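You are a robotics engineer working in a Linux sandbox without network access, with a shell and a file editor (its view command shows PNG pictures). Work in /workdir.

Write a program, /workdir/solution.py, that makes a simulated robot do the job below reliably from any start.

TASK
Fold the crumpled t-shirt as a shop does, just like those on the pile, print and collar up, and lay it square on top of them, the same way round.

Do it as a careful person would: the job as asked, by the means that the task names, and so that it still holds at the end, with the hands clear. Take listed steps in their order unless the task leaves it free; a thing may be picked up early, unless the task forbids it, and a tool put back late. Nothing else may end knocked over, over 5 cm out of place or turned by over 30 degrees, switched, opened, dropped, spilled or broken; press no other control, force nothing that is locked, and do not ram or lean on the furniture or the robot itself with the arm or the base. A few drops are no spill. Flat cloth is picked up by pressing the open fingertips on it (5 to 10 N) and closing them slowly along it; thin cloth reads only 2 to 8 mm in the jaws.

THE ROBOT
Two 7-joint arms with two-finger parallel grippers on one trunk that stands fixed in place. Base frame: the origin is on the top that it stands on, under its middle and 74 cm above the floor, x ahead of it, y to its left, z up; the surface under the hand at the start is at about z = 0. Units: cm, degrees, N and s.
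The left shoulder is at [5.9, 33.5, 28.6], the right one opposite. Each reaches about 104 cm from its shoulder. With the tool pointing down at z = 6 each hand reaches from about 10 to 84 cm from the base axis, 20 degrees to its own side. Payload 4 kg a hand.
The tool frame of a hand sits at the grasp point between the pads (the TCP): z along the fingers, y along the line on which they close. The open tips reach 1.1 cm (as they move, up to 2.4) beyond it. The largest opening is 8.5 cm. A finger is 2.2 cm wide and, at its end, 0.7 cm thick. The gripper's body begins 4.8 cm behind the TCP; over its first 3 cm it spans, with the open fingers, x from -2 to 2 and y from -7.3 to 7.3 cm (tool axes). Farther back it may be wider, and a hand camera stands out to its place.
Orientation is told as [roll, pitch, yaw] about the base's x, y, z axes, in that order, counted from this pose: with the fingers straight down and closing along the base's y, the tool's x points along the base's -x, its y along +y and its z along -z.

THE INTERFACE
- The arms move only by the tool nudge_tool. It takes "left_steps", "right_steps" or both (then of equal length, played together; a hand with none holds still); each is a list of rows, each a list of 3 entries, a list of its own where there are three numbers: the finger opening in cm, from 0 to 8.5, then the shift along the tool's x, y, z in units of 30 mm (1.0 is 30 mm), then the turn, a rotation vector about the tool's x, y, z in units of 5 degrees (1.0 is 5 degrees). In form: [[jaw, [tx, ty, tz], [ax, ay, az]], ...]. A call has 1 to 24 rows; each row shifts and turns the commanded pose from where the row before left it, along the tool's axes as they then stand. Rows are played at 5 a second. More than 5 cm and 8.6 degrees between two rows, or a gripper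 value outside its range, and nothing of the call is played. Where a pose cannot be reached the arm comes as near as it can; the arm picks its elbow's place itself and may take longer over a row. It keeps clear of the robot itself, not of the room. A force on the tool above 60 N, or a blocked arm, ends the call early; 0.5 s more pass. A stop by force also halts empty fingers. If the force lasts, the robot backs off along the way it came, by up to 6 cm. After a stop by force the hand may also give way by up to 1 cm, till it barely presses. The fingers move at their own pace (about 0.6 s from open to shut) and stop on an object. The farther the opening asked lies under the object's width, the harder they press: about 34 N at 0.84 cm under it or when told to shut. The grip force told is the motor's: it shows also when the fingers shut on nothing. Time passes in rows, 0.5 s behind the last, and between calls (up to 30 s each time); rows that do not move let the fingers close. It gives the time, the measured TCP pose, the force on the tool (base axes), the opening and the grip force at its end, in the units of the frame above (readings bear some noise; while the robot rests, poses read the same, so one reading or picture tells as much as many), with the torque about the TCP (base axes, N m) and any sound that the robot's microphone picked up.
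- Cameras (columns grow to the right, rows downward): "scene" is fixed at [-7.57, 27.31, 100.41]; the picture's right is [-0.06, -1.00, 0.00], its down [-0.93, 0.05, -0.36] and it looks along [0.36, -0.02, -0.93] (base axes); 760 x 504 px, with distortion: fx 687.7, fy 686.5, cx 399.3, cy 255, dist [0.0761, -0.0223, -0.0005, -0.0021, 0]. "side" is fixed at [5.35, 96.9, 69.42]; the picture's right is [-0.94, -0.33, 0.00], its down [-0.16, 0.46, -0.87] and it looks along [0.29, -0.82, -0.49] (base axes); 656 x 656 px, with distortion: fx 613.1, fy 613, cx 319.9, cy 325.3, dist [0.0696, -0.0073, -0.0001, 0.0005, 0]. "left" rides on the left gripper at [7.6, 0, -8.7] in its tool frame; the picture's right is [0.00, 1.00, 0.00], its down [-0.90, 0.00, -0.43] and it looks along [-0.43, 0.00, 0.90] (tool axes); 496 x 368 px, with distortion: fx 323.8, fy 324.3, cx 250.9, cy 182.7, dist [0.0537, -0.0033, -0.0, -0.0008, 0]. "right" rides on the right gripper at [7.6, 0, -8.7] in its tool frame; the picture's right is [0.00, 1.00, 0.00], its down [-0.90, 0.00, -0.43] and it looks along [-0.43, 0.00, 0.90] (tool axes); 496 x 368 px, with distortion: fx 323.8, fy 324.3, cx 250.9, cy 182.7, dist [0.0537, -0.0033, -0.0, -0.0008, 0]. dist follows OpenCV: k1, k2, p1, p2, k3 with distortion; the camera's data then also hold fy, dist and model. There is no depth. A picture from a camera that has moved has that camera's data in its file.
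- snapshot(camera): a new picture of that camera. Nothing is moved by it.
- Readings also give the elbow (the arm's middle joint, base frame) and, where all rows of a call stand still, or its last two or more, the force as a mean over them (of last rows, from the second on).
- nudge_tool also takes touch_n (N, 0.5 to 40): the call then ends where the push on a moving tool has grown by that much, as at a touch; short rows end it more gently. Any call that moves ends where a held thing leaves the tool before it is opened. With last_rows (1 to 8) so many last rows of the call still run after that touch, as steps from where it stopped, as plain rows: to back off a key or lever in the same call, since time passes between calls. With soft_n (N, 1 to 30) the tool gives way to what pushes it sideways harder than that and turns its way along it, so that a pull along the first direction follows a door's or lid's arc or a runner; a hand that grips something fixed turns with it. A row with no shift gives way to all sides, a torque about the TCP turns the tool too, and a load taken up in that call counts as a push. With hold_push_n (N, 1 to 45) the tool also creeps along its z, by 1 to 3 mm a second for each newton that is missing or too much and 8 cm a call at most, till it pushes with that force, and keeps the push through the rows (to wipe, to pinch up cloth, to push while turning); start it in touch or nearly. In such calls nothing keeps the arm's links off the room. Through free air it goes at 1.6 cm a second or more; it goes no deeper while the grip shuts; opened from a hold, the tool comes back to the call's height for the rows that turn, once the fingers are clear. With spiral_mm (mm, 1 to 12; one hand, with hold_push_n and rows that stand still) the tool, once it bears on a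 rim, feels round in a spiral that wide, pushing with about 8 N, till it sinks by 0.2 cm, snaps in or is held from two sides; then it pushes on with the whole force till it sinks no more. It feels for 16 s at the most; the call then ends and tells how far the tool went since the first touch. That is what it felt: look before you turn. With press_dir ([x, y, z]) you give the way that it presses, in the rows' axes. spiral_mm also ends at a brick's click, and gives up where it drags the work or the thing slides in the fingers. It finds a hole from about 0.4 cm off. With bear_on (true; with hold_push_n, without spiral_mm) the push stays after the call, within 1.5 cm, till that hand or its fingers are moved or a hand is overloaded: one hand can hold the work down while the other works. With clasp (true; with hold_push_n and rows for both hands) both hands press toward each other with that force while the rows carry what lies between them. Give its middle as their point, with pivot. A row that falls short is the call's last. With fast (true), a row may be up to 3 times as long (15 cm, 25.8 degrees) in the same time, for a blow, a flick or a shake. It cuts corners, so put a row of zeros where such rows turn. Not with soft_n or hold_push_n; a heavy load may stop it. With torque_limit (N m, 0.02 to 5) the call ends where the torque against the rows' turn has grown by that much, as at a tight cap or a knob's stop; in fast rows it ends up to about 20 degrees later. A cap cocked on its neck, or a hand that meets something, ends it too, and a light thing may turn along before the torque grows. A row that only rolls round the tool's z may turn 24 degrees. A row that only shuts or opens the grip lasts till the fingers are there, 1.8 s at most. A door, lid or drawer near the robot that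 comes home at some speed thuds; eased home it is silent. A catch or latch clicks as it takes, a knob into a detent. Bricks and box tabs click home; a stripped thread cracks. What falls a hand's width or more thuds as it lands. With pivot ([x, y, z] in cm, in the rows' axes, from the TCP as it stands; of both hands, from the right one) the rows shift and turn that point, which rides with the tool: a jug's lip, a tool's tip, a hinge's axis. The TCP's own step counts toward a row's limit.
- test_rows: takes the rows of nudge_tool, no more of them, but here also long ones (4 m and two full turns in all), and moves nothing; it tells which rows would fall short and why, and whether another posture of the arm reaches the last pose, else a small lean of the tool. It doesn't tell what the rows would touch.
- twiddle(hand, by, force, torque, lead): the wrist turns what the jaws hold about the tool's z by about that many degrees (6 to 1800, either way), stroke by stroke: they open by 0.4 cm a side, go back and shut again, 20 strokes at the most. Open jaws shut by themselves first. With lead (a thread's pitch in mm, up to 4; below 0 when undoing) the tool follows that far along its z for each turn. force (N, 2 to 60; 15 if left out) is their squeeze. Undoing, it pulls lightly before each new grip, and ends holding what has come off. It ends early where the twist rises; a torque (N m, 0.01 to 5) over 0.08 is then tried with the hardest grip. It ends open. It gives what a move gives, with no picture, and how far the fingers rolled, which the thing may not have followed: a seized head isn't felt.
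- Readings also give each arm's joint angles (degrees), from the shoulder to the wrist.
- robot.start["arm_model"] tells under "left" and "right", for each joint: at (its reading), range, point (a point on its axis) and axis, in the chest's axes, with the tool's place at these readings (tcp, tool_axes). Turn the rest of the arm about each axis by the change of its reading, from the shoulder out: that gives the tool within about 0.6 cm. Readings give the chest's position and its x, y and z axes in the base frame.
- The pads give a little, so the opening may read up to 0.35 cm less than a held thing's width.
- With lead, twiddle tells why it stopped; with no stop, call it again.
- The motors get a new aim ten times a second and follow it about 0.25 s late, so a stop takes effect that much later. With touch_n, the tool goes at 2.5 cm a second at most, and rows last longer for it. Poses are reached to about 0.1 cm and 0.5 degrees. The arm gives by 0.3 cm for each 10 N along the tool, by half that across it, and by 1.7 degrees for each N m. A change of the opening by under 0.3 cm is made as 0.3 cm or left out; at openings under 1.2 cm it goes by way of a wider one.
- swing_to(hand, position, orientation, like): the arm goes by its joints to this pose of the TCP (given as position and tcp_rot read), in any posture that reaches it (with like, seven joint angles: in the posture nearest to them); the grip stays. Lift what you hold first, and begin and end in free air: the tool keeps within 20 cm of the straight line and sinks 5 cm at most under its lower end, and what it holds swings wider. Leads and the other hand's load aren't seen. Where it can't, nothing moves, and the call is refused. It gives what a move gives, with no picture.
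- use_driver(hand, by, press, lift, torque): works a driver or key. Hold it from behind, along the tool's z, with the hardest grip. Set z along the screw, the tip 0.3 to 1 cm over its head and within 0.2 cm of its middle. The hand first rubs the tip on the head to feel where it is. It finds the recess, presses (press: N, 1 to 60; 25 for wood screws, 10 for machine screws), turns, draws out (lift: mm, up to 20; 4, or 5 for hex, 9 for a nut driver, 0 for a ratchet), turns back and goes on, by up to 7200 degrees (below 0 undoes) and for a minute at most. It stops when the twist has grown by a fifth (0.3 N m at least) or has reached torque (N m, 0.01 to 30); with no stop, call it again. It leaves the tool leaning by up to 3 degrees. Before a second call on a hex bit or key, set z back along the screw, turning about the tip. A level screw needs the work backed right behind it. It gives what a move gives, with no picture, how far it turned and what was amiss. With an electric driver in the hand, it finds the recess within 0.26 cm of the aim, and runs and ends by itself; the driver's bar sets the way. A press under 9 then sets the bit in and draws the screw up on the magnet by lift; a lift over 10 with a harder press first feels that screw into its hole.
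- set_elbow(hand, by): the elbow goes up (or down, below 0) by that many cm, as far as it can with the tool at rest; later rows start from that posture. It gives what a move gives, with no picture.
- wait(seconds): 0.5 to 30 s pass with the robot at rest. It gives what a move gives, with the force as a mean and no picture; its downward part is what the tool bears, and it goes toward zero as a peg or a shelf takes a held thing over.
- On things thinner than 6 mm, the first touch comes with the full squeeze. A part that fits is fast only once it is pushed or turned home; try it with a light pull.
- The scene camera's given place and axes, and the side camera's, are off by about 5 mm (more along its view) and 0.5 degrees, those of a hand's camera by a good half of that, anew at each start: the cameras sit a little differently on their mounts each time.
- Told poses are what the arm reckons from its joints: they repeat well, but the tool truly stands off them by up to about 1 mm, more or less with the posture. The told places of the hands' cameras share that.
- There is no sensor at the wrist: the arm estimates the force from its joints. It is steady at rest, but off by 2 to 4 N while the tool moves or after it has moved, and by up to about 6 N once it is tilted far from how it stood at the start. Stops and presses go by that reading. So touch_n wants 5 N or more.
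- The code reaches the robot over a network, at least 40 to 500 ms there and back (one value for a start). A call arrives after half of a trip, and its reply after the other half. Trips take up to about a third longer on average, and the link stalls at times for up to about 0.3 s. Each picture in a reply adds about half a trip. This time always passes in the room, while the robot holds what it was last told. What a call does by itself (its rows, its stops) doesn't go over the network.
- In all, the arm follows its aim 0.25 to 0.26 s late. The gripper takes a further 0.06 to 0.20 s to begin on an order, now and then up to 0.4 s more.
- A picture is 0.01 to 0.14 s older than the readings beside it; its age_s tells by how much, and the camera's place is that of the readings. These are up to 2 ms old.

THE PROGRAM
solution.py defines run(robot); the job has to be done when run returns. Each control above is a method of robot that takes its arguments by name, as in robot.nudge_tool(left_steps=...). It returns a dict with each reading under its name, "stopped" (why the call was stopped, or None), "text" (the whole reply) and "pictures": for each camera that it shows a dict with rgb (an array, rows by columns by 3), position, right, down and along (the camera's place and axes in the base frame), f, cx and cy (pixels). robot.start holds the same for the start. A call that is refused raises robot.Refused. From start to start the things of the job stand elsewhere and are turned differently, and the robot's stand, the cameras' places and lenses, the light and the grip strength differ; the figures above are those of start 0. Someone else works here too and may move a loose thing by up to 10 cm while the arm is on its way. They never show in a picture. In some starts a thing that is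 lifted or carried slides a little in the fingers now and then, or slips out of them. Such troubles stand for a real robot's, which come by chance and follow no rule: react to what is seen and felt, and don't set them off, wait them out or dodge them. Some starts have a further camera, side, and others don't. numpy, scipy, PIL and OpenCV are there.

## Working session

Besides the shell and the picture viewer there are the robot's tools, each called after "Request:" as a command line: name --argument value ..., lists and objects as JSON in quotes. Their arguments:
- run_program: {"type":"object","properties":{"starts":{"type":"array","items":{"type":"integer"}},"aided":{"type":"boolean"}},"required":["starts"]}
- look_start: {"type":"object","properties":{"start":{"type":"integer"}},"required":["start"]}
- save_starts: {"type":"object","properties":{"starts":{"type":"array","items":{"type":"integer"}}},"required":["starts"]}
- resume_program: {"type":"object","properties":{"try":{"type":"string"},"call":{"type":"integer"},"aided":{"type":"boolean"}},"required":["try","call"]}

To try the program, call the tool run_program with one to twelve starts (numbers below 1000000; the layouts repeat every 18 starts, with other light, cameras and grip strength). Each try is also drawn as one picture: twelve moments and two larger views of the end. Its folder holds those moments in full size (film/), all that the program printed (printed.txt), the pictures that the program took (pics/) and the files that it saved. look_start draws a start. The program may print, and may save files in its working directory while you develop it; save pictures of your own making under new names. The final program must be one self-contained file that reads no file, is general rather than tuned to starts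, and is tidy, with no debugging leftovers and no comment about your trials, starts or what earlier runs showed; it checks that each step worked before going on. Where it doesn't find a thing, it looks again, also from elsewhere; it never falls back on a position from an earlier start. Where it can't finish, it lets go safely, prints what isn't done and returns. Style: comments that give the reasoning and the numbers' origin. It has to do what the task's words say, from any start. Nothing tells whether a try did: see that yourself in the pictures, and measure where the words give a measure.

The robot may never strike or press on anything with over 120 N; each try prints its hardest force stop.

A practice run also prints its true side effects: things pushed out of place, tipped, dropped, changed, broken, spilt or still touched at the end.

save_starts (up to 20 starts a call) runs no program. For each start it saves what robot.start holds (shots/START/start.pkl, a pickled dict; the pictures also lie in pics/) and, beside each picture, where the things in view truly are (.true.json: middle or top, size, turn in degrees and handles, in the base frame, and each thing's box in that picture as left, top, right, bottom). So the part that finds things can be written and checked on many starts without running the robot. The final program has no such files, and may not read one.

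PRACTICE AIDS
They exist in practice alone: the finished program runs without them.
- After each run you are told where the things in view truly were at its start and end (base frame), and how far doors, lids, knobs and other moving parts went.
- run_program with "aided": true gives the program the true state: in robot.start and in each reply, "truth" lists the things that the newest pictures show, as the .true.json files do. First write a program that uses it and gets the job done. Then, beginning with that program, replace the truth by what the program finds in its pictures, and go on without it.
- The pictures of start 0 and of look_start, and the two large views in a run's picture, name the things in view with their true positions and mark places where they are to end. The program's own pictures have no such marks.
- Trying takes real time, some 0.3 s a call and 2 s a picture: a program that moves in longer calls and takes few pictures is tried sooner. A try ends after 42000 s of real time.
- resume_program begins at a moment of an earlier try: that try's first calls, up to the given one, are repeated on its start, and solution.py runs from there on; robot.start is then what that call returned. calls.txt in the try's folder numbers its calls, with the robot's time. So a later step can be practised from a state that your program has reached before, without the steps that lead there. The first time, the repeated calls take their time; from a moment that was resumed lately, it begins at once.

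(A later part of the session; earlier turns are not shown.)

```bash
cd /workdir && cat dev/a_*.py dev/b_*.py
```

```text
import itertools
import re

import cv2
import numpy as np
from scipy import ndimage
from scipy.optimize import minimize
from scipy.sparse.csgraph import dijkstra
from scipy.spatial.transform import Rotation

HANDS = ('left', 'right')
OTHER = {'left': 'right', 'right': 'left'}
UP = np.array([0., 0., 1.])


class Trouble(Exception):
    """A step could not be planned, or did not go as planned."""


# ---------------------------------------------------------------- geometry

def unit(v):
    v = np.asarray(v, float)
    return v / np.maximum(np.linalg.norm(v, axis=-1, keepdims=True), 1e-9)


def heading(deg):
    return np.array([np.cos(np.radians(deg)), np.sin(np.radians(deg))])


def bearing(v):
    return np.degrees(np.arctan2(v[1], v[0]))


def wrap(deg):
    return (deg + 180) % 360 - 180


def turn2(deg):
    c, s = heading(deg)
    return np.array([[c, -s], [s, c]])


def at(xy, z):
    return np.array([xy[0], xy[1], z], float)


def about(axis, deg):
    """Rotation matrices about base axis 0, 1 or 2; deg may be an array."""
    a = np.radians(np.asarray(deg, float))
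    i, j = (axis + 1) % 3, (axis + 2) % 3
    R = np.zeros(a.shape + (3, 3))
    R[..., axis, axis] = 1
    R[..., i, i] = R[..., j, j] = np.cos(a)
    R[..., j, i] = np.sin(a)
    R[..., i, j] = -np.sin(a)
    return R


TOOL_DOWN = np.diag([-1., 1., -1.])


def tool(yaw, pitch=0., roll=0.):
    """Tool axes for told angles. At pitch 0 the hand's camera looks toward the yaw;
    a positive pitch tips the fingers toward the camera's side."""
    return about(2, yaw) @ about(1, pitch) @ about(0, roll) @ TOOL_DOWN


def told_angles(R):
    return Rotation.from_matrix(R @ TOOL_DOWN).as_euler('xyz', degrees=True)


def turn_between(A, B):
    return Rotation.from_matrix(A.T @ B).as_rotvec(degrees=True)


# ---------------------------------------------------------------- cameras

def project(cam, points):
    """Pixels of base-frame points; far outside the picture for what the lens cannot see."""
    d = np.asarray(points, float) - cam['position']
    depth = d @ cam['along']
    x, y = (d @ cam[k] / np.maximum(depth, 1e-3) for k in ('right', 'down'))
    k1, k2, p1, p2, k3 = cam.get('dist', np.zeros(5))
    r2 = np.minimum(x * x + y * y, 2.0)
    gain = 1 + r2 * (k1 + r2 * (k2 + r2 * k3))
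    u = x * gain + 2 * p1 * x * y + p2 * (r2 + 2 * x * x)
    v = y * gain + 2 * p2 * x * y + p1 * (r2 + 2 * y * y)
    pixel = np.stack([cam['cx'] + cam['f'] * u, cam['cy'] + cam.get('fy', cam['f']) * v], -1)
    return np.where(((depth < 1) | (r2 >= 2.0))[..., None], -1e4, pixel)


def on_plane(cam, pixels, z):
    """Where the rays through these pixels meet the level z."""
    K = np.array([[cam['f'], 0, cam['cx']], [0, cam.get('fy', cam['f']), cam['cy']], [0, 0, 1]])
    xy = cv2.undistortPoints(np.asarray(pixels, float).reshape(-1, 1, 2), K,
                             np.asarray(cam.get('dist', np.zeros(5)), float)).reshape(-1, 2)
    ray = xy[:, :1] * cam['right'] + xy[:, 1:] * cam['down'] + cam['along']
    reach = (z - cam['position'][2]) / np.minimum(ray[:, 2], -0.05)
    return (cam['position'] + ray * reach[:, None])[:, :2]


class Chart:
    """A square map of a level plane; its columns run along `angle`, its rows 90 degrees on."""

    def __init__(self, centre, half, scale, angle=0.):
        self.centre, self.scale, self.axes = np.asarray(centre, float), scale, turn2(angle)
        self.n = int(2 * half * scale)

    def world(self, pixels):
        return self.centre + (np.asarray(pixels) - (self.n - 1) / 2) / self.scale @ self.axes.T

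    def pixel(self, xy):
        return (np.asarray(xy) - self.centre) @ self.axes * self.scale + (self.n - 1) / 2

    def cells(self):
        return self.world(np.stack(np.meshgrid(np.arange(self.n), np.arange(self.n)), -1))

    def warp(self, cam, z, *images):
        xy = self.cells()
        uv = project(cam, np.dstack([xy, np.full(xy.shape[:2], z)])).astype(np.float32)
        return [cv2.remap(np.asarray(im, np.float32), uv[..., 0], uv[..., 1], cv2.INTER_LINEAR) for im in images]

    def fill(self, polygon):
        out = np.zeros((self.n, self.n), np.uint8)
        cv2.fillPoly(out, [np.round(self.pixel(polygon) * 16).astype(np.int32)], 1, shift=4)
        return out > 0

    def read(self, image, xy):
        p = self.pixel(xy)
        return ndimage.map_coordinates(np.asarray(image, np.float32), [p[..., 1], p[..., 0]], order=1, mode='nearest')


def disc(radius):
    r = max(1, int(round(radius)))
    return cv2.getStructuringElement(cv2.MORPH_ELLIPSE, (2 * r + 1, 2 * r + 1))


def grow(mask, radius):
    return cv2.dilate(mask.astype(np.uint8), disc(radius)) > 0


def shrink(mask, radius):
    return cv2.erode(mask.astype(np.uint8), disc(radius)) > 0


# ---------------------------------------------------------------- the robot's body

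# Link lengths as read off robot.start['arm_model']; its side offsets (under 1 cm) are left to the margins.
SHOULDER = {'left': np.array([6., 33., 28.6]), 'right': np.array([6., -33., 28.6])}
MIRROR = {'left': 1, 'right': -1}
UPPER_ARM, FOREARM, WRIST_TO_TCP = 42.1, 31.4, 31.0
JOINT_LIMIT = np.array([175, 126, 175, 145, 175, 117, 175])
LENS = np.array([7.6, 0., -8.7])
LENS_PITCH = 25.5  # the pitch at which a hand's camera looks straight down
# Balls (x, y, z, radius) that cover the hand, in tool axes: fingers, knuckles, body, camera, wrist module.
HAND_BALLS = np.array([[0, 2, -1, 2.2], [0, -2, -1, 2.2], [0, 4, -6, 3.4], [0, -4, -6, 3.4], [0, 0, -11, 4.8],
                       [8, 0, -9.5, 2.8], [0, 0, -16, 4.6], [5.5, 2.5, -16, 3], [5.5, -2.5, -16, 3],
                       [0, 0, -21, 4.6], [0, 0, -26, 4.8], [0, 0, -31, 6]])
# Balls that cover the camera mast between the arms, as triangulated from the fixed cameras.
MAST = np.array([[1.5, 0, 5, 6], [-6, 0, 7, 6], [-12, 0, 78, 9]]
                + [[0.5 - 0.22 * z, 0, z, 3] for z in range(12, 76, 4)])


def forward(hand, q):
    """Elbow, wrist and tool axes for joint angles q[..., 7]."""
    q, s = np.asarray(q, float), MIRROR[hand]
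    R = about(2, -s * q[..., 0]) @ about(1, q[..., 1])
    elbow = SHOULDER[hand] + UPPER_ARM * R[..., 2]
    R = R @ about(2, s * q[..., 2]) @ about(1, q[..., 3])
    wrist = elbow + FOREARM * R[..., 2]
    return elbow, wrist, R @ about(2, s * q[..., 4]) @ about(1, q[..., 5]) @ about(2, s * q[..., 6] + 180)


def inverse(hand, p, R):
    """Joint angles with the elbow up, the posture the arm itself keeps to; NaN out of reach."""
    s = MIRROR[hand]
    w = p - WRIST_TO_TCP * R[..., 2] - SHOULDER[hand]
    azimuth = np.degrees(np.arctan2(w[..., 1], w[..., 0]))
    span = np.linalg.norm(w, axis=-1)
    with np.errstate(invalid='ignore'):
        bend = np.arccos((span ** 2 - UPPER_ARM ** 2 - FOREARM ** 2) / (2 * UPPER_ARM * FOREARM))
    lean = np.arccos(w[..., 2] / span) - np.arctan2(FOREARM * np.sin(bend), UPPER_ARM + FOREARM * np.cos(bend))
    W = np.swapaxes(about(2, azimuth) @ about(1, np.degrees(lean + bend)), -1, -2) @ R
    wrist = np.degrees([np.arctan2(W[..., 1, 2], W[..., 0, 2]), np.arccos(np.clip(W[..., 2, 2], -1, 1)),
                        np.arctan2(-W[..., 2, 1], W[..., 2, 0])])
    return np.stack([-s * azimuth, np.degrees(lean), 0 * span, np.degrees(bend),
                     s * wrist[0], wrist[1], s * wrist[2]], -1)


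def arm_balls(hand, q):
    """Balls [..., n, 4] that cover the moving links; the hand's come last."""
    elbow, wrist, R = forward(hand, q)
    shoulder = np.broadcast_to(SHOULDER[hand], elbow.shape)
    links = [shoulder + t * (elbow - shoulder) for t in np.linspace(0.16, 1, 7)]
    links += [elbow + t * (wrist - elbow) for t in (0.2, 0.4, 0.6, 0.8)]
    tcp = wrist + WRIST_TO_TCP * R[..., 2]
    centres = np.concatenate([np.stack(links, -2), tcp[..., None, :] + HAND_BALLS[:, :3] @ np.swapaxes(R, -1, -2)], -2)
    radii = np.r_[6, 5.2, 5, 5, 5, 5.5, 7, 5.5, 5, 5, 5, HAND_BALLS[:, 3]]
    return np.concatenate([centres, np.broadcast_to(radii[:, None], centres.shape[:-1] + (1,))], -1)


def column_balls(hand):
    return np.array([[*SHOULDER[hand][:2], z, r] for z, r in ((3, 5), (9, 5), (15, 5), (21, 5.5), (28, 7))])


def gap_between(a, b):
    """The narrowest gap between two sets of balls."""
    d = np.linalg.norm(a[..., :, None, :3] - b[..., None, :, :3], axis=-1) - a[..., :, None, 3] - b[..., None, :, 3]
    return d.min((-1, -2))


def hidden_by_robot(cam, name, joints):
    """The pixels of a picture that the robot covers."""
    h, w = cam['rgb'].shape[:2]
    mask = np.zeros((h, w), np.uint8)
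    balls = [MAST] + [column_balls(k) for k in HANDS]
    for k in HANDS:
        arm = arm_balls(k, joints[k])
        balls.append(arm[:-len(HAND_BALLS)] if k == name else arm)
    balls = np.vstack(balls)
    shell = unit([d for d in itertools.product((-1, 0, 1), repeat=3) if any(d)])
    for outline in project(cam, balls[:, None, :3] + shell * (balls[:, None, 3:] + 1.5)):
        outline = outline[outline[:, 0] > -5e3]
        if len(outline) > 2:
            cv2.fillConvexPoly(mask, cv2.convexHull(outline.astype(np.int32)), 1)
    if name in HANDS:
        # The hand's own open fingers: blocks from 4 cm out, and from just beyond their tips back.
        for side in (-1, 1):
            block = np.array(list(itertools.product((-1.25, 1.3), (4.05 * side, 5.5 * side), (1.3, -4.5)))) - LENS
            view = dict(cam, position=np.zeros(3), right=np.array([0, 1., 0]),
                        down=np.array([-.902, 0, -.431]), along=np.array([-.431, 0, .902]))
            outline = np.vstack([project(view, block), [[w / 2 + side * w * 0.6, h * 0.9], [w / 2 + side * w * 0.6, h * 1.2]]])
            cv2.fillConvexPoly(mask, cv2.convexHull(outline.astype(np.int32)), 1)
    return mask > 0


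# ---------------------------------------------------------------- the room

def cloth_pixels(rgb):
    """Teal and the print's blue. The table is grey and the wall brown, so neither lacks this much red."""
    r, g, b = np.moveaxis(cv2.GaussianBlur(np.asarray(rgb, np.float32), (0, 0), 0.7), -1, 0)
    return ((g + b) / 2 - r > 0.24 * np.maximum(g, b) + 3) & (b > 0.75 * g)


class Room:
    """The table top as a rectangle, and which of its sides have a wall, voted from every picture so far."""

    def __init__(self):
        self.chart = Chart((10, 0), 130, 1.0)
        self.seen, self.alike, self.joined, self.wood = np.zeros((4, self.chart.n, self.chart.n))
        # The robot stands on the table, so the strip that joins its three feet is table.
        self.feet = np.array([[x + dx, y + dy] for x, y in ((6, 33), (6, -33), (0, 0))
                              for dx, dy in ((3, 0), (-3, 0), (0, 3), (0, -3))], float)
        self.top = self.chart.fill(cv2.convexHull(self.feet.astype(np.float32))[:, 0])
        self.pile, self.ease, self.waiting = None, None, {h: drawn_in(self, h) for h in HANDS}
        self.shaded = np.linalg.norm(self.chart.cells()[:, :, None] - self.feet, axis=-1).min(-1) < 6

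    def add(self, cam):
        """Vote for the cells that are smooth and of the table's colour, and against the others."""
        rgb = cv2.GaussianBlur(cam['rgb'].astype(np.float32), (0, 0), 1.5) + 2
        light = np.log(rgb.mean(-1))
        rough = np.hypot(cv2.Sobel(light, -1, 1, 0), cv2.Sobel(light, -1, 0, 1)) / 8
        cloth = cloth_pixels(cam['rgb'])
        rgb, rough, free, cloth = self.chart.warp(cam, 0, rgb, cv2.dilate(rough, disc(1)), ~cam['hidden'], cloth)
        free = (free > 0.99) & ~grow(cloth > 0.2, 4) & ~self.shaded
        sample = free & self.top
        if sample.sum() < 40:
            return
        tint = np.log(np.maximum(rgb, 1) / np.median(rgb[sample], 0))
        light, warmth = tint.mean(-1), tint[..., 0] - tint[..., 2]
        alike = (abs(warmth) < 0.055) & (light > -0.35) & (light < 0.3) & (rough < 0.012)
        # Grey flagstones have the table's colour, but an edge always parts them from it.
        parts = ndimage.label(alike & free)[0]
        self.joined += np.isin(parts, parts[sample & alike])
        self.alike += free & alike
        self.seen += free
        self.wood += free * ((warmth > 0.13) & (light < -0.3))

    def fit(self):
        """The rectangle round the feet that gathers the most votes; unseen cells count slightly against."""
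        score = np.select([self.seen == 0, 2 * self.alike < self.seen, self.joined > 0], [-0.05, -8, 1], 0.3)
        best = max(self._fit_at(score, a) for a in range(0, 90, 3))
        _, self.angle, lo, hi = max(self._fit_at(score, best[1] + a) for a in np.arange(-2, 2.1, 0.5))
        self.axes, self.lo, self.hi = turn2(self.angle), np.array(lo), np.array(hi)
        self.corners = np.array([lo, (hi[0], lo[1]), hi, (lo[0], hi[1])]) @ self.axes.T
        self.top |= shrink(self.chart.fill(self.corners), 3) & (score > 0)
        self.sides = [(s * self.axes[:, k], s * bound[k]) for k in (0, 1) for s, bound in ((-1, lo), (1, hi))]
        cells = self.chart.cells()
        wood = []
        for i, (normal, offset) in enumerate(self.sides):
            k = 1 - i // 2
            beyond, along = cells @ normal - offset, cells @ self.axes[:, k]
            strip = (beyond > 2) & (beyond < 14) & (along > lo[k]) & (along < hi[k])
            wood.append((self.wood[strip].sum() + 30) / (self.seen[strip].sum() + 50))
        # The table is pushed up to the wall with its woodiest long side; a sign on that wall is flush with the
        # edge. Any other side that may have a wall beyond it gets 15 cm of air.
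        k = int(np.argmin(self.hi - self.lo))
        self.back = 2 * k + int(wood[2 * k + 1] > wood[2 * k])
        self.walls = [(normal, offset + (1 if i == self.back else 15)) for i, (normal, offset) in enumerate(self.sides)
                      if i == self.back or (wood[i] > 0.45 and i // 2 != k)]

    def _fit_at(self, score, angle):
        turned = Chart((0, 0), 130, 1.0, angle)
        total = cv2.integral(self.chart.read(score, turned.cells()).astype(np.float64))
        feet = turned.pixel(self.feet).astype(int)
        (u0, v0), (u1, v1) = feet.min(0), feet.max(0)
        a, b, c, d = u0, u1, v0, v1
        for _ in range(5):
            run = total[d] - total[c]
            a, b = np.argmin(run[:u0 + 1]), u1 + np.argmax(run[u1:])
            run = total[:, b] - total[:, a]
            c, d = np.argmin(run[:v0 + 1]), v1 + np.argmax(run[v1:])
        half = turned.n / 2
        return run[d] - run[c], angle, (a - half, c - half), (b - half, d - half)

    def clearance(self, balls):
        """How far balls [..., n, 4] keep from the walls, the table and the pile."""
        xy, z, r = balls[..., :2], balls[..., 2], balls[..., 3]
        gap = z - r + 1
        for normal, offset in self.walls:
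            gap = np.minimum(gap, offset - xy @ normal - r)
        if self.pile:
            outside = np.maximum(abs(self.pile.local(xy)) - self.pile.size / 2, 0)
            gap = np.minimum(gap, np.sqrt((outside ** 2).sum(-1) + np.maximum(z - self.pile.top, 0) ** 2) - r + 1)
        return gap.min(-1)

    def elbow_room(self, xy):
        """How far points on the table lie from the robot's feet, the pile and the wall; and from the open edges."""
        blocked = np.minimum(self.sides[self.back][1] + 1 - xy @ self.sides[self.back][0], 99)
        for x, y, r in ((6, 33, 5), (6, -33, 5), (0, 0, 5.5)):
            blocked = np.minimum(blocked, np.linalg.norm(xy - (x, y), axis=-1) - r)
        if self.pile:
            outside = abs(self.pile.local(xy)) - self.pile.size / 2 - 0.7
            blocked = np.minimum(blocked, np.linalg.norm(np.maximum(outside, 0), axis=-1) + np.minimum(outside.max(-1), 0))
        # The fitted rectangle is about 1 cm shy of each true edge, whose blur votes against it.
        return blocked, np.min([offset + 1 - xy @ normal for normal, offset in self.sides], 0)
```

```bash
cd /workdir && cat dev/c_*.py dev/d_*.py dev/e_*.py
```

```text
# ---------------------------------------------------------------- planning the arms

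TIP = 2.3  # the nearly shut fingertips reach this far beyond the TCP; paths are told for that point
SELF_GAP = 1.5  # kept between the robot's own parts, beyond the balls that cover them
APPROACH = 11  # the height from which the fingertips go straight down
LEAN_STEP = 9
LEANS = np.array([(x, y) for x in range(-63, 64, LEAN_STEP) for y in range(-63, 64, LEAN_STEP)
                  if np.hypot(x, y) < 68], float)
LEAN_CHANGE = np.linalg.norm(LEANS[:, None] - LEANS, axis=-1)
FIXED_PARTS = {h: np.vstack([MAST, column_balls(OTHER[h])]) for h in HANDS}


def leaned(yaw, lean):
    """Tool axes at this yaw, with the hand's body leaning from upright by the level vector `lean` (degrees)."""
    lean = np.asarray(lean, float)
    axis = np.stack([-lean[..., 1], lean[..., 0], 0 * lean[..., 0]], -1)
    tilt = Rotation.from_rotvec(axis.reshape(-1, 3), degrees=True).as_matrix().reshape(lean.shape[:-1] + (3, 3))
    return tilt @ tool(yaw)


def joints_for(hand, tip, R):
    return inverse(hand, tip - TIP * R[..., 2], R)


def slack(room, hand, q, other=None):
    """The least room (cm) that postures q leave to anything; 4 degrees to a joint's end count as 1 cm."""
    lost = np.isnan(q).any(-1)
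    q = np.nan_to_num(q)
    balls = arm_balls(hand, q)
    gaps = [room.clearance(balls), gap_between(balls, FIXED_PARTS[hand]) - SELF_GAP,
            gap_between(balls[..., -len(HAND_BALLS):, :], column_balls(hand)) - SELF_GAP,
            (JOINT_LIMIT - (8, 5, 0, 3, 70, 5, 14) - abs(q)).min(-1) / 4,
            (q[..., 3] - 26) / 5, (q[..., 5] - 14) / 4]  # a straight elbow or wrist is singular
    if other is not None:
        gaps.append(gap_between(balls, other) - SELF_GAP)
    return np.where(lost, -20, np.min(gaps, 0))


class Way:
    """How a pinched point is to be carried: the fingertips' points, and how far the cloth has turned at each.
    The jaws close along the bearing `closing`, give or take `play`, and may then twist the cloth by `give`;
    `wish` are the leans that suit the cloth best."""

    def __init__(self, tips, turns, closing, play=30, wish=0., give=35):
        self.tips, self.closing, self.play, self.give = np.asarray(tips, float), closing, play, give
        self.turns = np.broadcast_to(np.asarray(turns, float), len(self.tips))
        self.wish = np.broadcast_to(wish, (len(self.tips), 2))

    def holds(self, room, hand):
        """The ways for this hand to pinch, best first: (cost, yaws, lean). Both fingertips must meet the
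        table together, so the hand may lean only about the line on which they close."""
        off, side, pitch = np.array(list(itertools.product(np.linspace(-self.play, self.play, 1 + 2 * (self.play // 15)),
                                                           (90, -90), range(-48, 49, 8)))).T
        yaw = self.closing + side + off
        lean = heading(yaw).T * pitch[:, None]
        R = leaned(yaw, lean)
        room_left = np.minimum(*(slack(room, hand, joints_for(hand, self.tips[0] + z * UP, R)) for z in (0, APPROACH)))
        # The last joint is at mid range with the camera outward; it must not run into its end on the way.
        azimuth = np.unwrap(bearing((self.tips - SHOULDER[hand]).T), period=360)
        wound = wrap(yaw - azimuth[0] - 180)[:, None] + self.turns - azimuth + azimuth[0]
        twist = np.clip(np.clip(wound, -140, 140) - wound, -self.give, self.give) * np.minimum(np.arange(len(azimuth)) / 3, 1)
        wound = abs(wound + twist).max(1)
        cost = (((lean - self.wish[0]) ** 2).sum(1) / 600 + (off / 40) ** 2 + np.maximum(1.5 - room_left, 0) ** 2
                + (np.maximum(wound - 120, 0) / 30) ** 2 + (abs(twist).max(1) / 30) ** 2)
        return [(cost[i], yaw[i] + self.turns + twist[i], lean[i])
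                for i in np.argsort(cost) if room_left[i] > 0 and wound[i] < 160]


class Track:
    """A way with a hand on it: the tool's yaw and lean at each point."""

    def __init__(self, hand, way, yaws, lean):
        self.hand, self.tips, self.wish, self.yaws = hand, way.tips.copy(), way.wish, yaws
        self.leans = np.tile(lean, (len(self.tips), 1))

    def axes(self):
        return leaned(self.yaws, self.leans)

    def joints(self):
        return joints_for(self.hand, self.tips, self.axes())

    def balls(self):
        return arm_balls(self.hand, np.nan_to_num(self.joints()))

    def poses(self):
        return [(tip - TIP * R[:, 2], R) for tip, R in zip(self.tips, self.axes())]

    def choose_leans(self, room, other):
        """Lean as little as reach and clearance allow: a shortest path over a grid of leans."""
        R = leaned(self.yaws[:, None], np.broadcast_to(LEANS, (len(self.tips),) + LEANS.shape))
        room_left = slack(room, self.hand, joints_for(self.hand, self.tips[:, None], R), other[:, None])
        cost = ((LEANS - self.wish[:, None]) ** 2).sum(-1) / 900 + 3 * np.maximum(1.2 - room_left, 0) ** 2 + 30 * (room_left < 0)
        change = np.where(LEAN_CHANGE < 2.3 * LEAN_STEP, (LEAN_CHANGE / 14) ** 2, 1e4)
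        total, back = (np.linalg.norm(LEANS - self.leans[0], axis=-1) / 8) ** 2 + cost[1], []
        for row in cost[2:]:
            ways = total[:, None] + change
            back.append(ways.argmin(0))
            total = ways.min(0) + row
        nodes = [int(total.argmin())]
        for step in back[::-1]:
            nodes.append(step[nodes[-1]])
        self.leans[1:] = LEANS[nodes[::-1]]


class Carry:
    """Tracks that are played together, with the resting posture of a hand that has none."""

    def __init__(self, room, tracks):
        self.room, self.tracks, self.hands, self.rest = room, tracks, [t.hand for t in tracks], {}
        for t in tracks:
            t.choose_leans(room, np.full((len(t.tips), 1, 4), (0, 0, -99, 1)))
        if len(tracks) == 1:
            idle, t = OTHER[tracks[0].hand], tracks[0]
            cloth = np.array([[x, y, z, 8] for x, y, top in t.tips for z in (0, top / 2)])
            self.rest[idle] = parking(room, idle, np.vstack([t.balls()[::2, 5::2].reshape(-1, 4), cloth]))
        for t in (tracks + tracks[::-1][1:]):
            if self.least_slack() > 1.2:
                break
            t.choose_leans(room, self.beside(t))
        self.slack = min(self.least_slack(), self.choose_approach())
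        self.strain = sum(((t.leans - t.wish)[[0, -1]] ** 2).sum() / 600 + ((t.leans - t.wish) ** 2).sum(1).mean() / 900
                          for t in tracks) + max(1.2 - self.slack, 0) ** 2

    def beside(self, track):
        other = OTHER[track.hand]
        if other in self.rest:
            return np.tile(arm_balls(other, self.rest[other]), (len(track.tips), 1, 1))
        return next(t.balls() for t in self.tracks if t.hand == other)

    def least_slack(self):
        # A jump of a wrist joint means that it would have to turn through its end.
        return min(-20 if abs(np.diff(t.joints(), axis=0)).max() > 100 else
                   slack(self.room, t.hand, t.joints(), self.beside(t)).min() for t in self.tracks)

    def choose_approach(self):
        """The postures from which the hands go down to pinch: two hands start a little apart, so that the
        second can swing in beside the first. Returns the room that they leave."""
        middle, options = np.mean([t.tips[0] for t in self.tracks], 0), []
        for spread in (0, 2, 4):
            q = {t.hand: joints_for(t.hand, t.tips[0] + APPROACH * UP + spread * unit(t.tips[0] - middle), t.axes()[0])
                 for t in self.tracks} | self.rest
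            balls = {h: arm_balls(h, np.nan_to_num(q[h])) for h in HANDS}
            room_left = min(slack(self.room, h, q[h], balls[OTHER[h]]) for h in self.hands)
            options.append((min(room_left, 1) + min(gap_between(*balls.values()), 7) / 10 - spread / 100, room_left, q))
        _, room_left, self.approach = max(options, key=lambda o: o[0])
        return room_left

    def paths(self, first, end=None):
        return {t.hand: t.poses()[first:end] for t in self.tracks}


def plan_carry(room, ways, orders=None, tries=3):
    """The best Carry along these ways (one or two), or None."""
    options = []
    for hands in orders or itertools.permutations(HANDS, len(ways)):
        holds = [way.holds(room, hand)[:18] for hand, way in zip(hands, ways)]
        if not all(holds):
            continue
        apart = np.full([len(some) for some in holds], 9.)
        for height in (0, APPROACH) if len(ways) > 1 else ():
            spread = unit(ways[0].tips[0] - ways[1].tips[0]) * 2 * (height > 0)
            first, second = (np.array([arm_balls(hand, np.nan_to_num(joints_for(
                hand, way.tips[0] + height * UP + sign * spread, leaned(yaws[0], lean)))) for _, yaws, lean in some])
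                for hand, way, some, sign in zip(hands, ways, holds, (1, -1)))
            apart = np.minimum(apart, gap_between(first[:, None], second) - SELF_GAP)
        for pick in np.argwhere(apart > 0):
            chosen = [some[i] for some, i in zip(holds, pick)]
            options.append((sum(c[0] for c in chosen) + max(1.5 - apart[tuple(pick)], 0) ** 2, hands, chosen))
    best, tried = None, []
    for cost, hands, chosen in sorted(options, key=lambda o: o[0]):
        yaws = np.array([c[1][0] for c in chosen])
        if any(hands == h and abs(wrap(yaws - y)).max() < 40 for h, y in tried):
            continue
        tried.append((hands, yaws))
        carry = Carry(room, [Track(h, way, *hold[1:]) for h, way, hold in zip(hands, ways, chosen)])
        carry.strain += cost / 3
        if carry.slack > 0 and (best is None or carry.strain < best.strain):
            best = carry
        if len(tried) >= tries or (best and best.strain < 2):
            break
    return best


def route(room, hand, start, goal, other):
    """Joint waypoints from start to goal, clear of everything and above the cloth; None if there are none."""
    ends = np.array([start, goal], float)
    least = min(0.5, slack(room, hand, ends, other).min() - 0.3)
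    floor = min(11, (arm_balls(hand, ends)[..., 2] - arm_balls(hand, ends)[..., 3]).min() - 1)

    def free(a, b):
        q = np.linspace(a, b, 3 + int(abs(b - a)[:4].max() / 4 + abs(b - a)[4:].max() / 15))
        balls = arm_balls(hand, q)
        return slack(room, hand, q, other).min() >= least and (balls[..., 2] - balls[..., 3]).min() >= floor

    # Detours lead through postures with the arm drawn in or raised. The shortest way is tried,
    # and a blocked piece of it struck off, till one is free.
    vias = np.array([[b, lean, 0, bend, 0, wrist, ends[:, 6].mean()] for b in range(-160, 161, 20) for lean, bend, wrist in
                     ((-12, 100, 92), (-25, 125, 80), (-8, 78, 108), (10, 95, 75), (-30, 100, 108), (5, 125, 50), (-38, 135, 75))])
    nodes = np.vstack([ends, vias[slack(room, hand, vias, other) > 0.5]])
    apart = abs(nodes[:, None] - nodes) @ (1, 1, .5, .7, .2, .3, .1)
    length, tested = apart + 25, set()
    length[2:, 2:][apart[2:, 2:] > 110] = np.inf
    for _ in range(150):
        before = dijkstra(length, indices=1, return_predecessors=True)[1]
        if before[0] < 0:
            break
        way = [0]
        while way[-1] != 1:
            way.append(before[way[-1]])
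        for a, b in zip(way, way[1:]):
            if (a, b) not in tested and not free(nodes[a], nodes[b]):
                length[a, b] = length[b, a] = np.inf
                break
            tested.add((a, b))
        else:
            return list(nodes[way[1:]])
    return None


def drawn_in(room, hand, start=None):
    """The postures in which an arm can wait; with `start`, those that the wall does not cut off from there."""
    q = np.array([[b, lean, 0, bend, 0, 180 - lean - bend, 0] for b in range(-130, 131, 10)
                  for lean, bend in ((-10, 100), (-20, 122))], float)
    if start is None:
        return q
    reached = [p for p in q[slack(room, hand, q) > 0.5] if route(room, hand, start, p, None)]
    return np.array(reached) if reached else q


def parking(room, hand, away_from):
    """The drawn-in posture that keeps the arm farthest from these balls."""
    q = room.waiting[hand]
    apart = gap_between(arm_balls(hand, q)[:, 5:], away_from)
    score = np.minimum(apart, 28) - 10 * np.maximum(1.5 - slack(room, hand, q), 0) - abs(q[:, 0]) / 40
    return q[score.argmax()]


# ---------------------------------------------------------------- moving the arms

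class Arms:
    """The robot's calls in base-frame terms."""

    def __init__(self, robot, room):
        self.robot, self.room, self.state = robot, room, robot.start
        self.jaw = {h: 8.5 for h in HANDS}

    def pose(self, hand):
        roll, pitch, yaw = self.state[hand + '_tcp_rot']
        return np.array(self.state[hand + '_position'], float), tool(yaw, pitch, roll)

    def tip(self, hand):
        p, R = self.pose(hand)
        return p + TIP * R[:, 2]

    def joints(self, hand):
        return np.array(self.state[hand + '_joint angles'], float)

    def balls(self, hand):
        return arm_balls(hand, self.joints(hand))

    def gap(self, hand):
        return self.state[hand + '_finger_gap']

    def mark(self, name, cam):
        return dict(cam, rgb=balanced(cam['rgb']), hidden=hidden_by_robot(cam, name, {h: self.joints(h) for h in HANDS}))

    def picture(self, name):
        return self.mark(name, self.robot.snapshot(camera=name)['pictures'][name])

    def _send(self, rows, **options):
        self.state = self.robot.nudge_tool(**{h + '_steps': r for h, r in rows.items()}, **options)

    def play(self, paths, stride=4.8, **options):
        """Run the hands through lists of poses; True if they arrived. A row that falls short ends its call,
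        so the rest is sent again from there, without the pose that was out of reach."""
        goals = list(zip(*paths.values()))
        while goals:
            here = {h: self.pose(h) for h in paths}
            rows, leg_of_row = {h: [] for h in paths}, []
            for leg, goal in enumerate(goals):
                steps = {h: (p - here[h][0], turn_between(here[h][1], R)) for h, (p, R) in zip(paths, goal)}
                n = max(1 + int(max(np.linalg.norm(d) / stride, np.linalg.norm(w) / 8.3)) for d, w in steps.values())
                for (h, (d, w)), pose in zip(steps.items(), goal):
                    for i in range(n):
                        R = here[h][1] @ Rotation.from_rotvec(w * i / n, degrees=True).as_matrix()
                        rows[h].append([float(self.jaw[h]), (R.T @ d / n / 3).tolist(), (w / n / 5).tolist()])
                    here[h] = pose
                leg_of_row += [leg] * n
            self._send({h: r[:24] for h, r in rows.items()}, **options)
            if self.state['stopped']:
                return False
            short = re.search(r'as far as the arm can: row (\d+)', self.state['text'])
            goals = goals[leg_of_row[int(short[1]) - 1] + 1:] if short else goals[(leg_of_row + [len(goals)])[min(24, len(leg_of_row))]:]
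        return all(np.linalg.norm(self.pose(h)[0] - path[-1][0]) < 2 for h, path in paths.items())

    def must_play(self, paths, **options):
        """Like play, but only the cloth's slipping out may end the move early."""
        if not self.play(paths, **options) and 'left the tool' not in (self.state['stopped'] or ''):
            raise Trouble('an arm did not get along its way: %s' % (self.state['stopped'] or 'out of reach'))

    def work_jaws(self, openings, **options):
        self._send({h: [[float(w), [0, 0, 0], [0, 0, 0]] for w in ws] for h, ws in openings.items()}, **options)
        self.jaw.update({h: ws[-1] for h, ws in openings.items()})

    def _swing(self, hand, goal):
        """By the joints, in pieces whose bow stays well within the 20 cm that swing_to allows."""
        start = self.joints(hand)
        pieces = 1 + int(abs(goal - start)[0] * 0.011)
        for q in np.linspace(start, goal, pieces + 1)[1:]:
            _, wrist, R = forward(hand, q)
            p = wrist + WRIST_TO_TCP * R[:, 2]
            try:
                self.state = self.robot.swing_to(hand=hand, position=p.tolist(), orientation=told_angles(R).tolist(),
                                                 like=q.tolist())
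            except self.robot.Refused:
                _, wrists, axes = forward(hand, np.linspace(self.joints(hand), q, 12)[1:])
                self.play({hand: list(zip(wrists + WRIST_TO_TCP * axes[..., 2], axes))})
            if np.linalg.norm(self.pose(hand)[0] - p) > 2:
                raise Trouble('the %s arm did not get to where it was sent' % hand)

    def find_ways(self, goals, making_way=True):
        """Moves [(hand, waypoints)] that bring the arms to these postures, one making way if need be."""
        orders = [[(h, goals[h]) for h in order] for order in itertools.permutations(goals)]
        for h in HANDS if making_way else ():
            passing = np.vstack([arm_balls(OTHER[h], q) for q in
                                 np.linspace(self.joints(OTHER[h]), goals.get(OTHER[h], self.joints(OTHER[h])), 4)])
            orders.append([(h, parking(self.room, h, passing))] + [(k, goals[k]) for k in (OTHER[h], h) if k in goals])
        for order in orders:
            now, moves = {h: self.joints(h) for h in HANDS}, []
            for hand, goal in order:
                way = route(self.room, hand, now[hand], goal, arm_balls(OTHER[hand], now[OTHER[hand]]))
                if way is None or slack(self.room, hand, goal, arm_balls(OTHER[hand], now[OTHER[hand]])) < -0.5:
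                    break
                moves.append((hand, way))
                now[hand] = goal
            else:
                return moves
        return None

    def travel(self, goals):
        moves = self.find_ways(goals)
        if moves is None:
            raise Trouble('no free way for the arms')
        for hand, way in moves:
            for q in way:
                if abs(q - self.joints(hand)).max() > 3:
                    self._swing(hand, q)


# ---------------------------------------------------------------- looking

def balanced(rgb):
    """The picture with the table, its largest bright and colourless part, made a neutral 180."""
    px = rgb[::4, ::4].reshape(-1, 3).astype(np.float32)
    plain = px[np.ptp(px, axis=1) < 0.27 * px.max(1)]
    if len(plain) < 300:
        return rgb.astype(np.float32)
    light = plain.sum(1)
    return rgb * (180 / np.maximum(np.median(plain[light >= np.median(light)], 0), 1)).astype(np.float32)


def in_view(lens, eye, R, points, balls):
    """Which points a hand's camera at `eye` would see past its open fingers and the robot's links."""
    h, w = lens['rgb'].shape[:2]
    u, v = project(dict(lens, position=eye, right=R[:, 1], down=R @ (-.902, 0, -.431), along=R @ (-.431, 0, .902)),
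                   points).T
    framed = (u > 6) & (u < w - 6) & (v > 6) & (v < h - 6) & ((v < 0.6 * h) | (abs(u - w / 2) < 0.2 * w))
    rays, centres = points - eye, balls[:, :3] - eye
    t = np.clip(rays @ centres.T / (rays ** 2).sum(1)[:, None], 0, 1)
    return framed & (np.linalg.norm(t[..., None] * rays[:, None] - centres, axis=-1) > balls[:, 3] + 1).all(1)


def look_at(arms, points, heights=(50, 57, 64), avoid=()):
    """A hand's picture of these points from as nearly above as may be, and away from the places in `avoid`."""
    room, centre = arms.room, (points.min(0) + points.max(0)) / 2
    eyes = np.array([centre + (x, y, z) for x in range(-24, 25, 8) for y in range(-24, 25, 8) for z in heights])
    eyes, yaws = np.repeat(eyes, 12, 0), np.tile(np.arange(0, 360, 30), len(eyes))
    off = eyes - centre
    slant = np.degrees(np.arctan2(np.hypot(*off[:, :2].T), off[:, 2]))
    # The points are put 8 degrees above the middle of the picture, whose lower corners the fingers cover.
    R = leaned(0, unit(off[:, :2]) * slant[:, None]) @ TOOL_DOWN @ tool(yaws, LENS_PITCH - 8)
    cost = (slant / 20) ** 2 + off[:, 2] / 40
    for place in avoid:
        cost += np.maximum(18 - np.linalg.norm((eyes - place)[:, :2], axis=1), 0)
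    sight = np.array([[*(centre + (0, 0, z)), np.ptp(points[:, :2], axis=0).max() / 2.5] for z in (0, 25, 50)])
    options = []
    for hand in HANDS:
        other, lens = OTHER[hand], arms.robot.start['pictures'][hand]
        q = inverse(hand, eyes - R @ LENS, R)
        for rest, effort in ((arms.joints(other), 0), (parking(room, other, np.vstack([sight, column_balls(hand)])), .3)):
            beside = arm_balls(other, rest)
            able = np.flatnonzero(slack(room, hand, q, beside) > 1)
            for i in able[np.argsort(cost[able])[:150]]:
                balls = np.vstack([beside, MAST, *map(column_balls, HANDS), arm_balls(hand, q[i])[:-len(HAND_BALLS)]])
                missed = 1 - in_view(lens, eyes[i], R[i], points, balls).mean()
                way = abs(q[i] - arms.joints(hand)).max() / 400
                options.append((20 * missed + cost[i] + effort + way, hand, {other: rest, hand: q[i]}))
    for _, hand, goals in sorted(options, key=lambda o: o[0])[:25]:
        if arms.find_ways(goals) is not None:
            arms.travel(goals)
            if arms.jaw[hand] < 8.5:
                arms.work_jaws({hand: [8.5]})
            cam = arms.picture(hand)
            room.add(cam)
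            return cam
    raise Trouble('no place to look from')


def patch(centre, radius, z=0.):
    """Points that fill a level disc."""
    return np.array([at(centre + radius * r * heading(a), z) for r in (0.5, 1) for a in range(0, 360, 20)])
```

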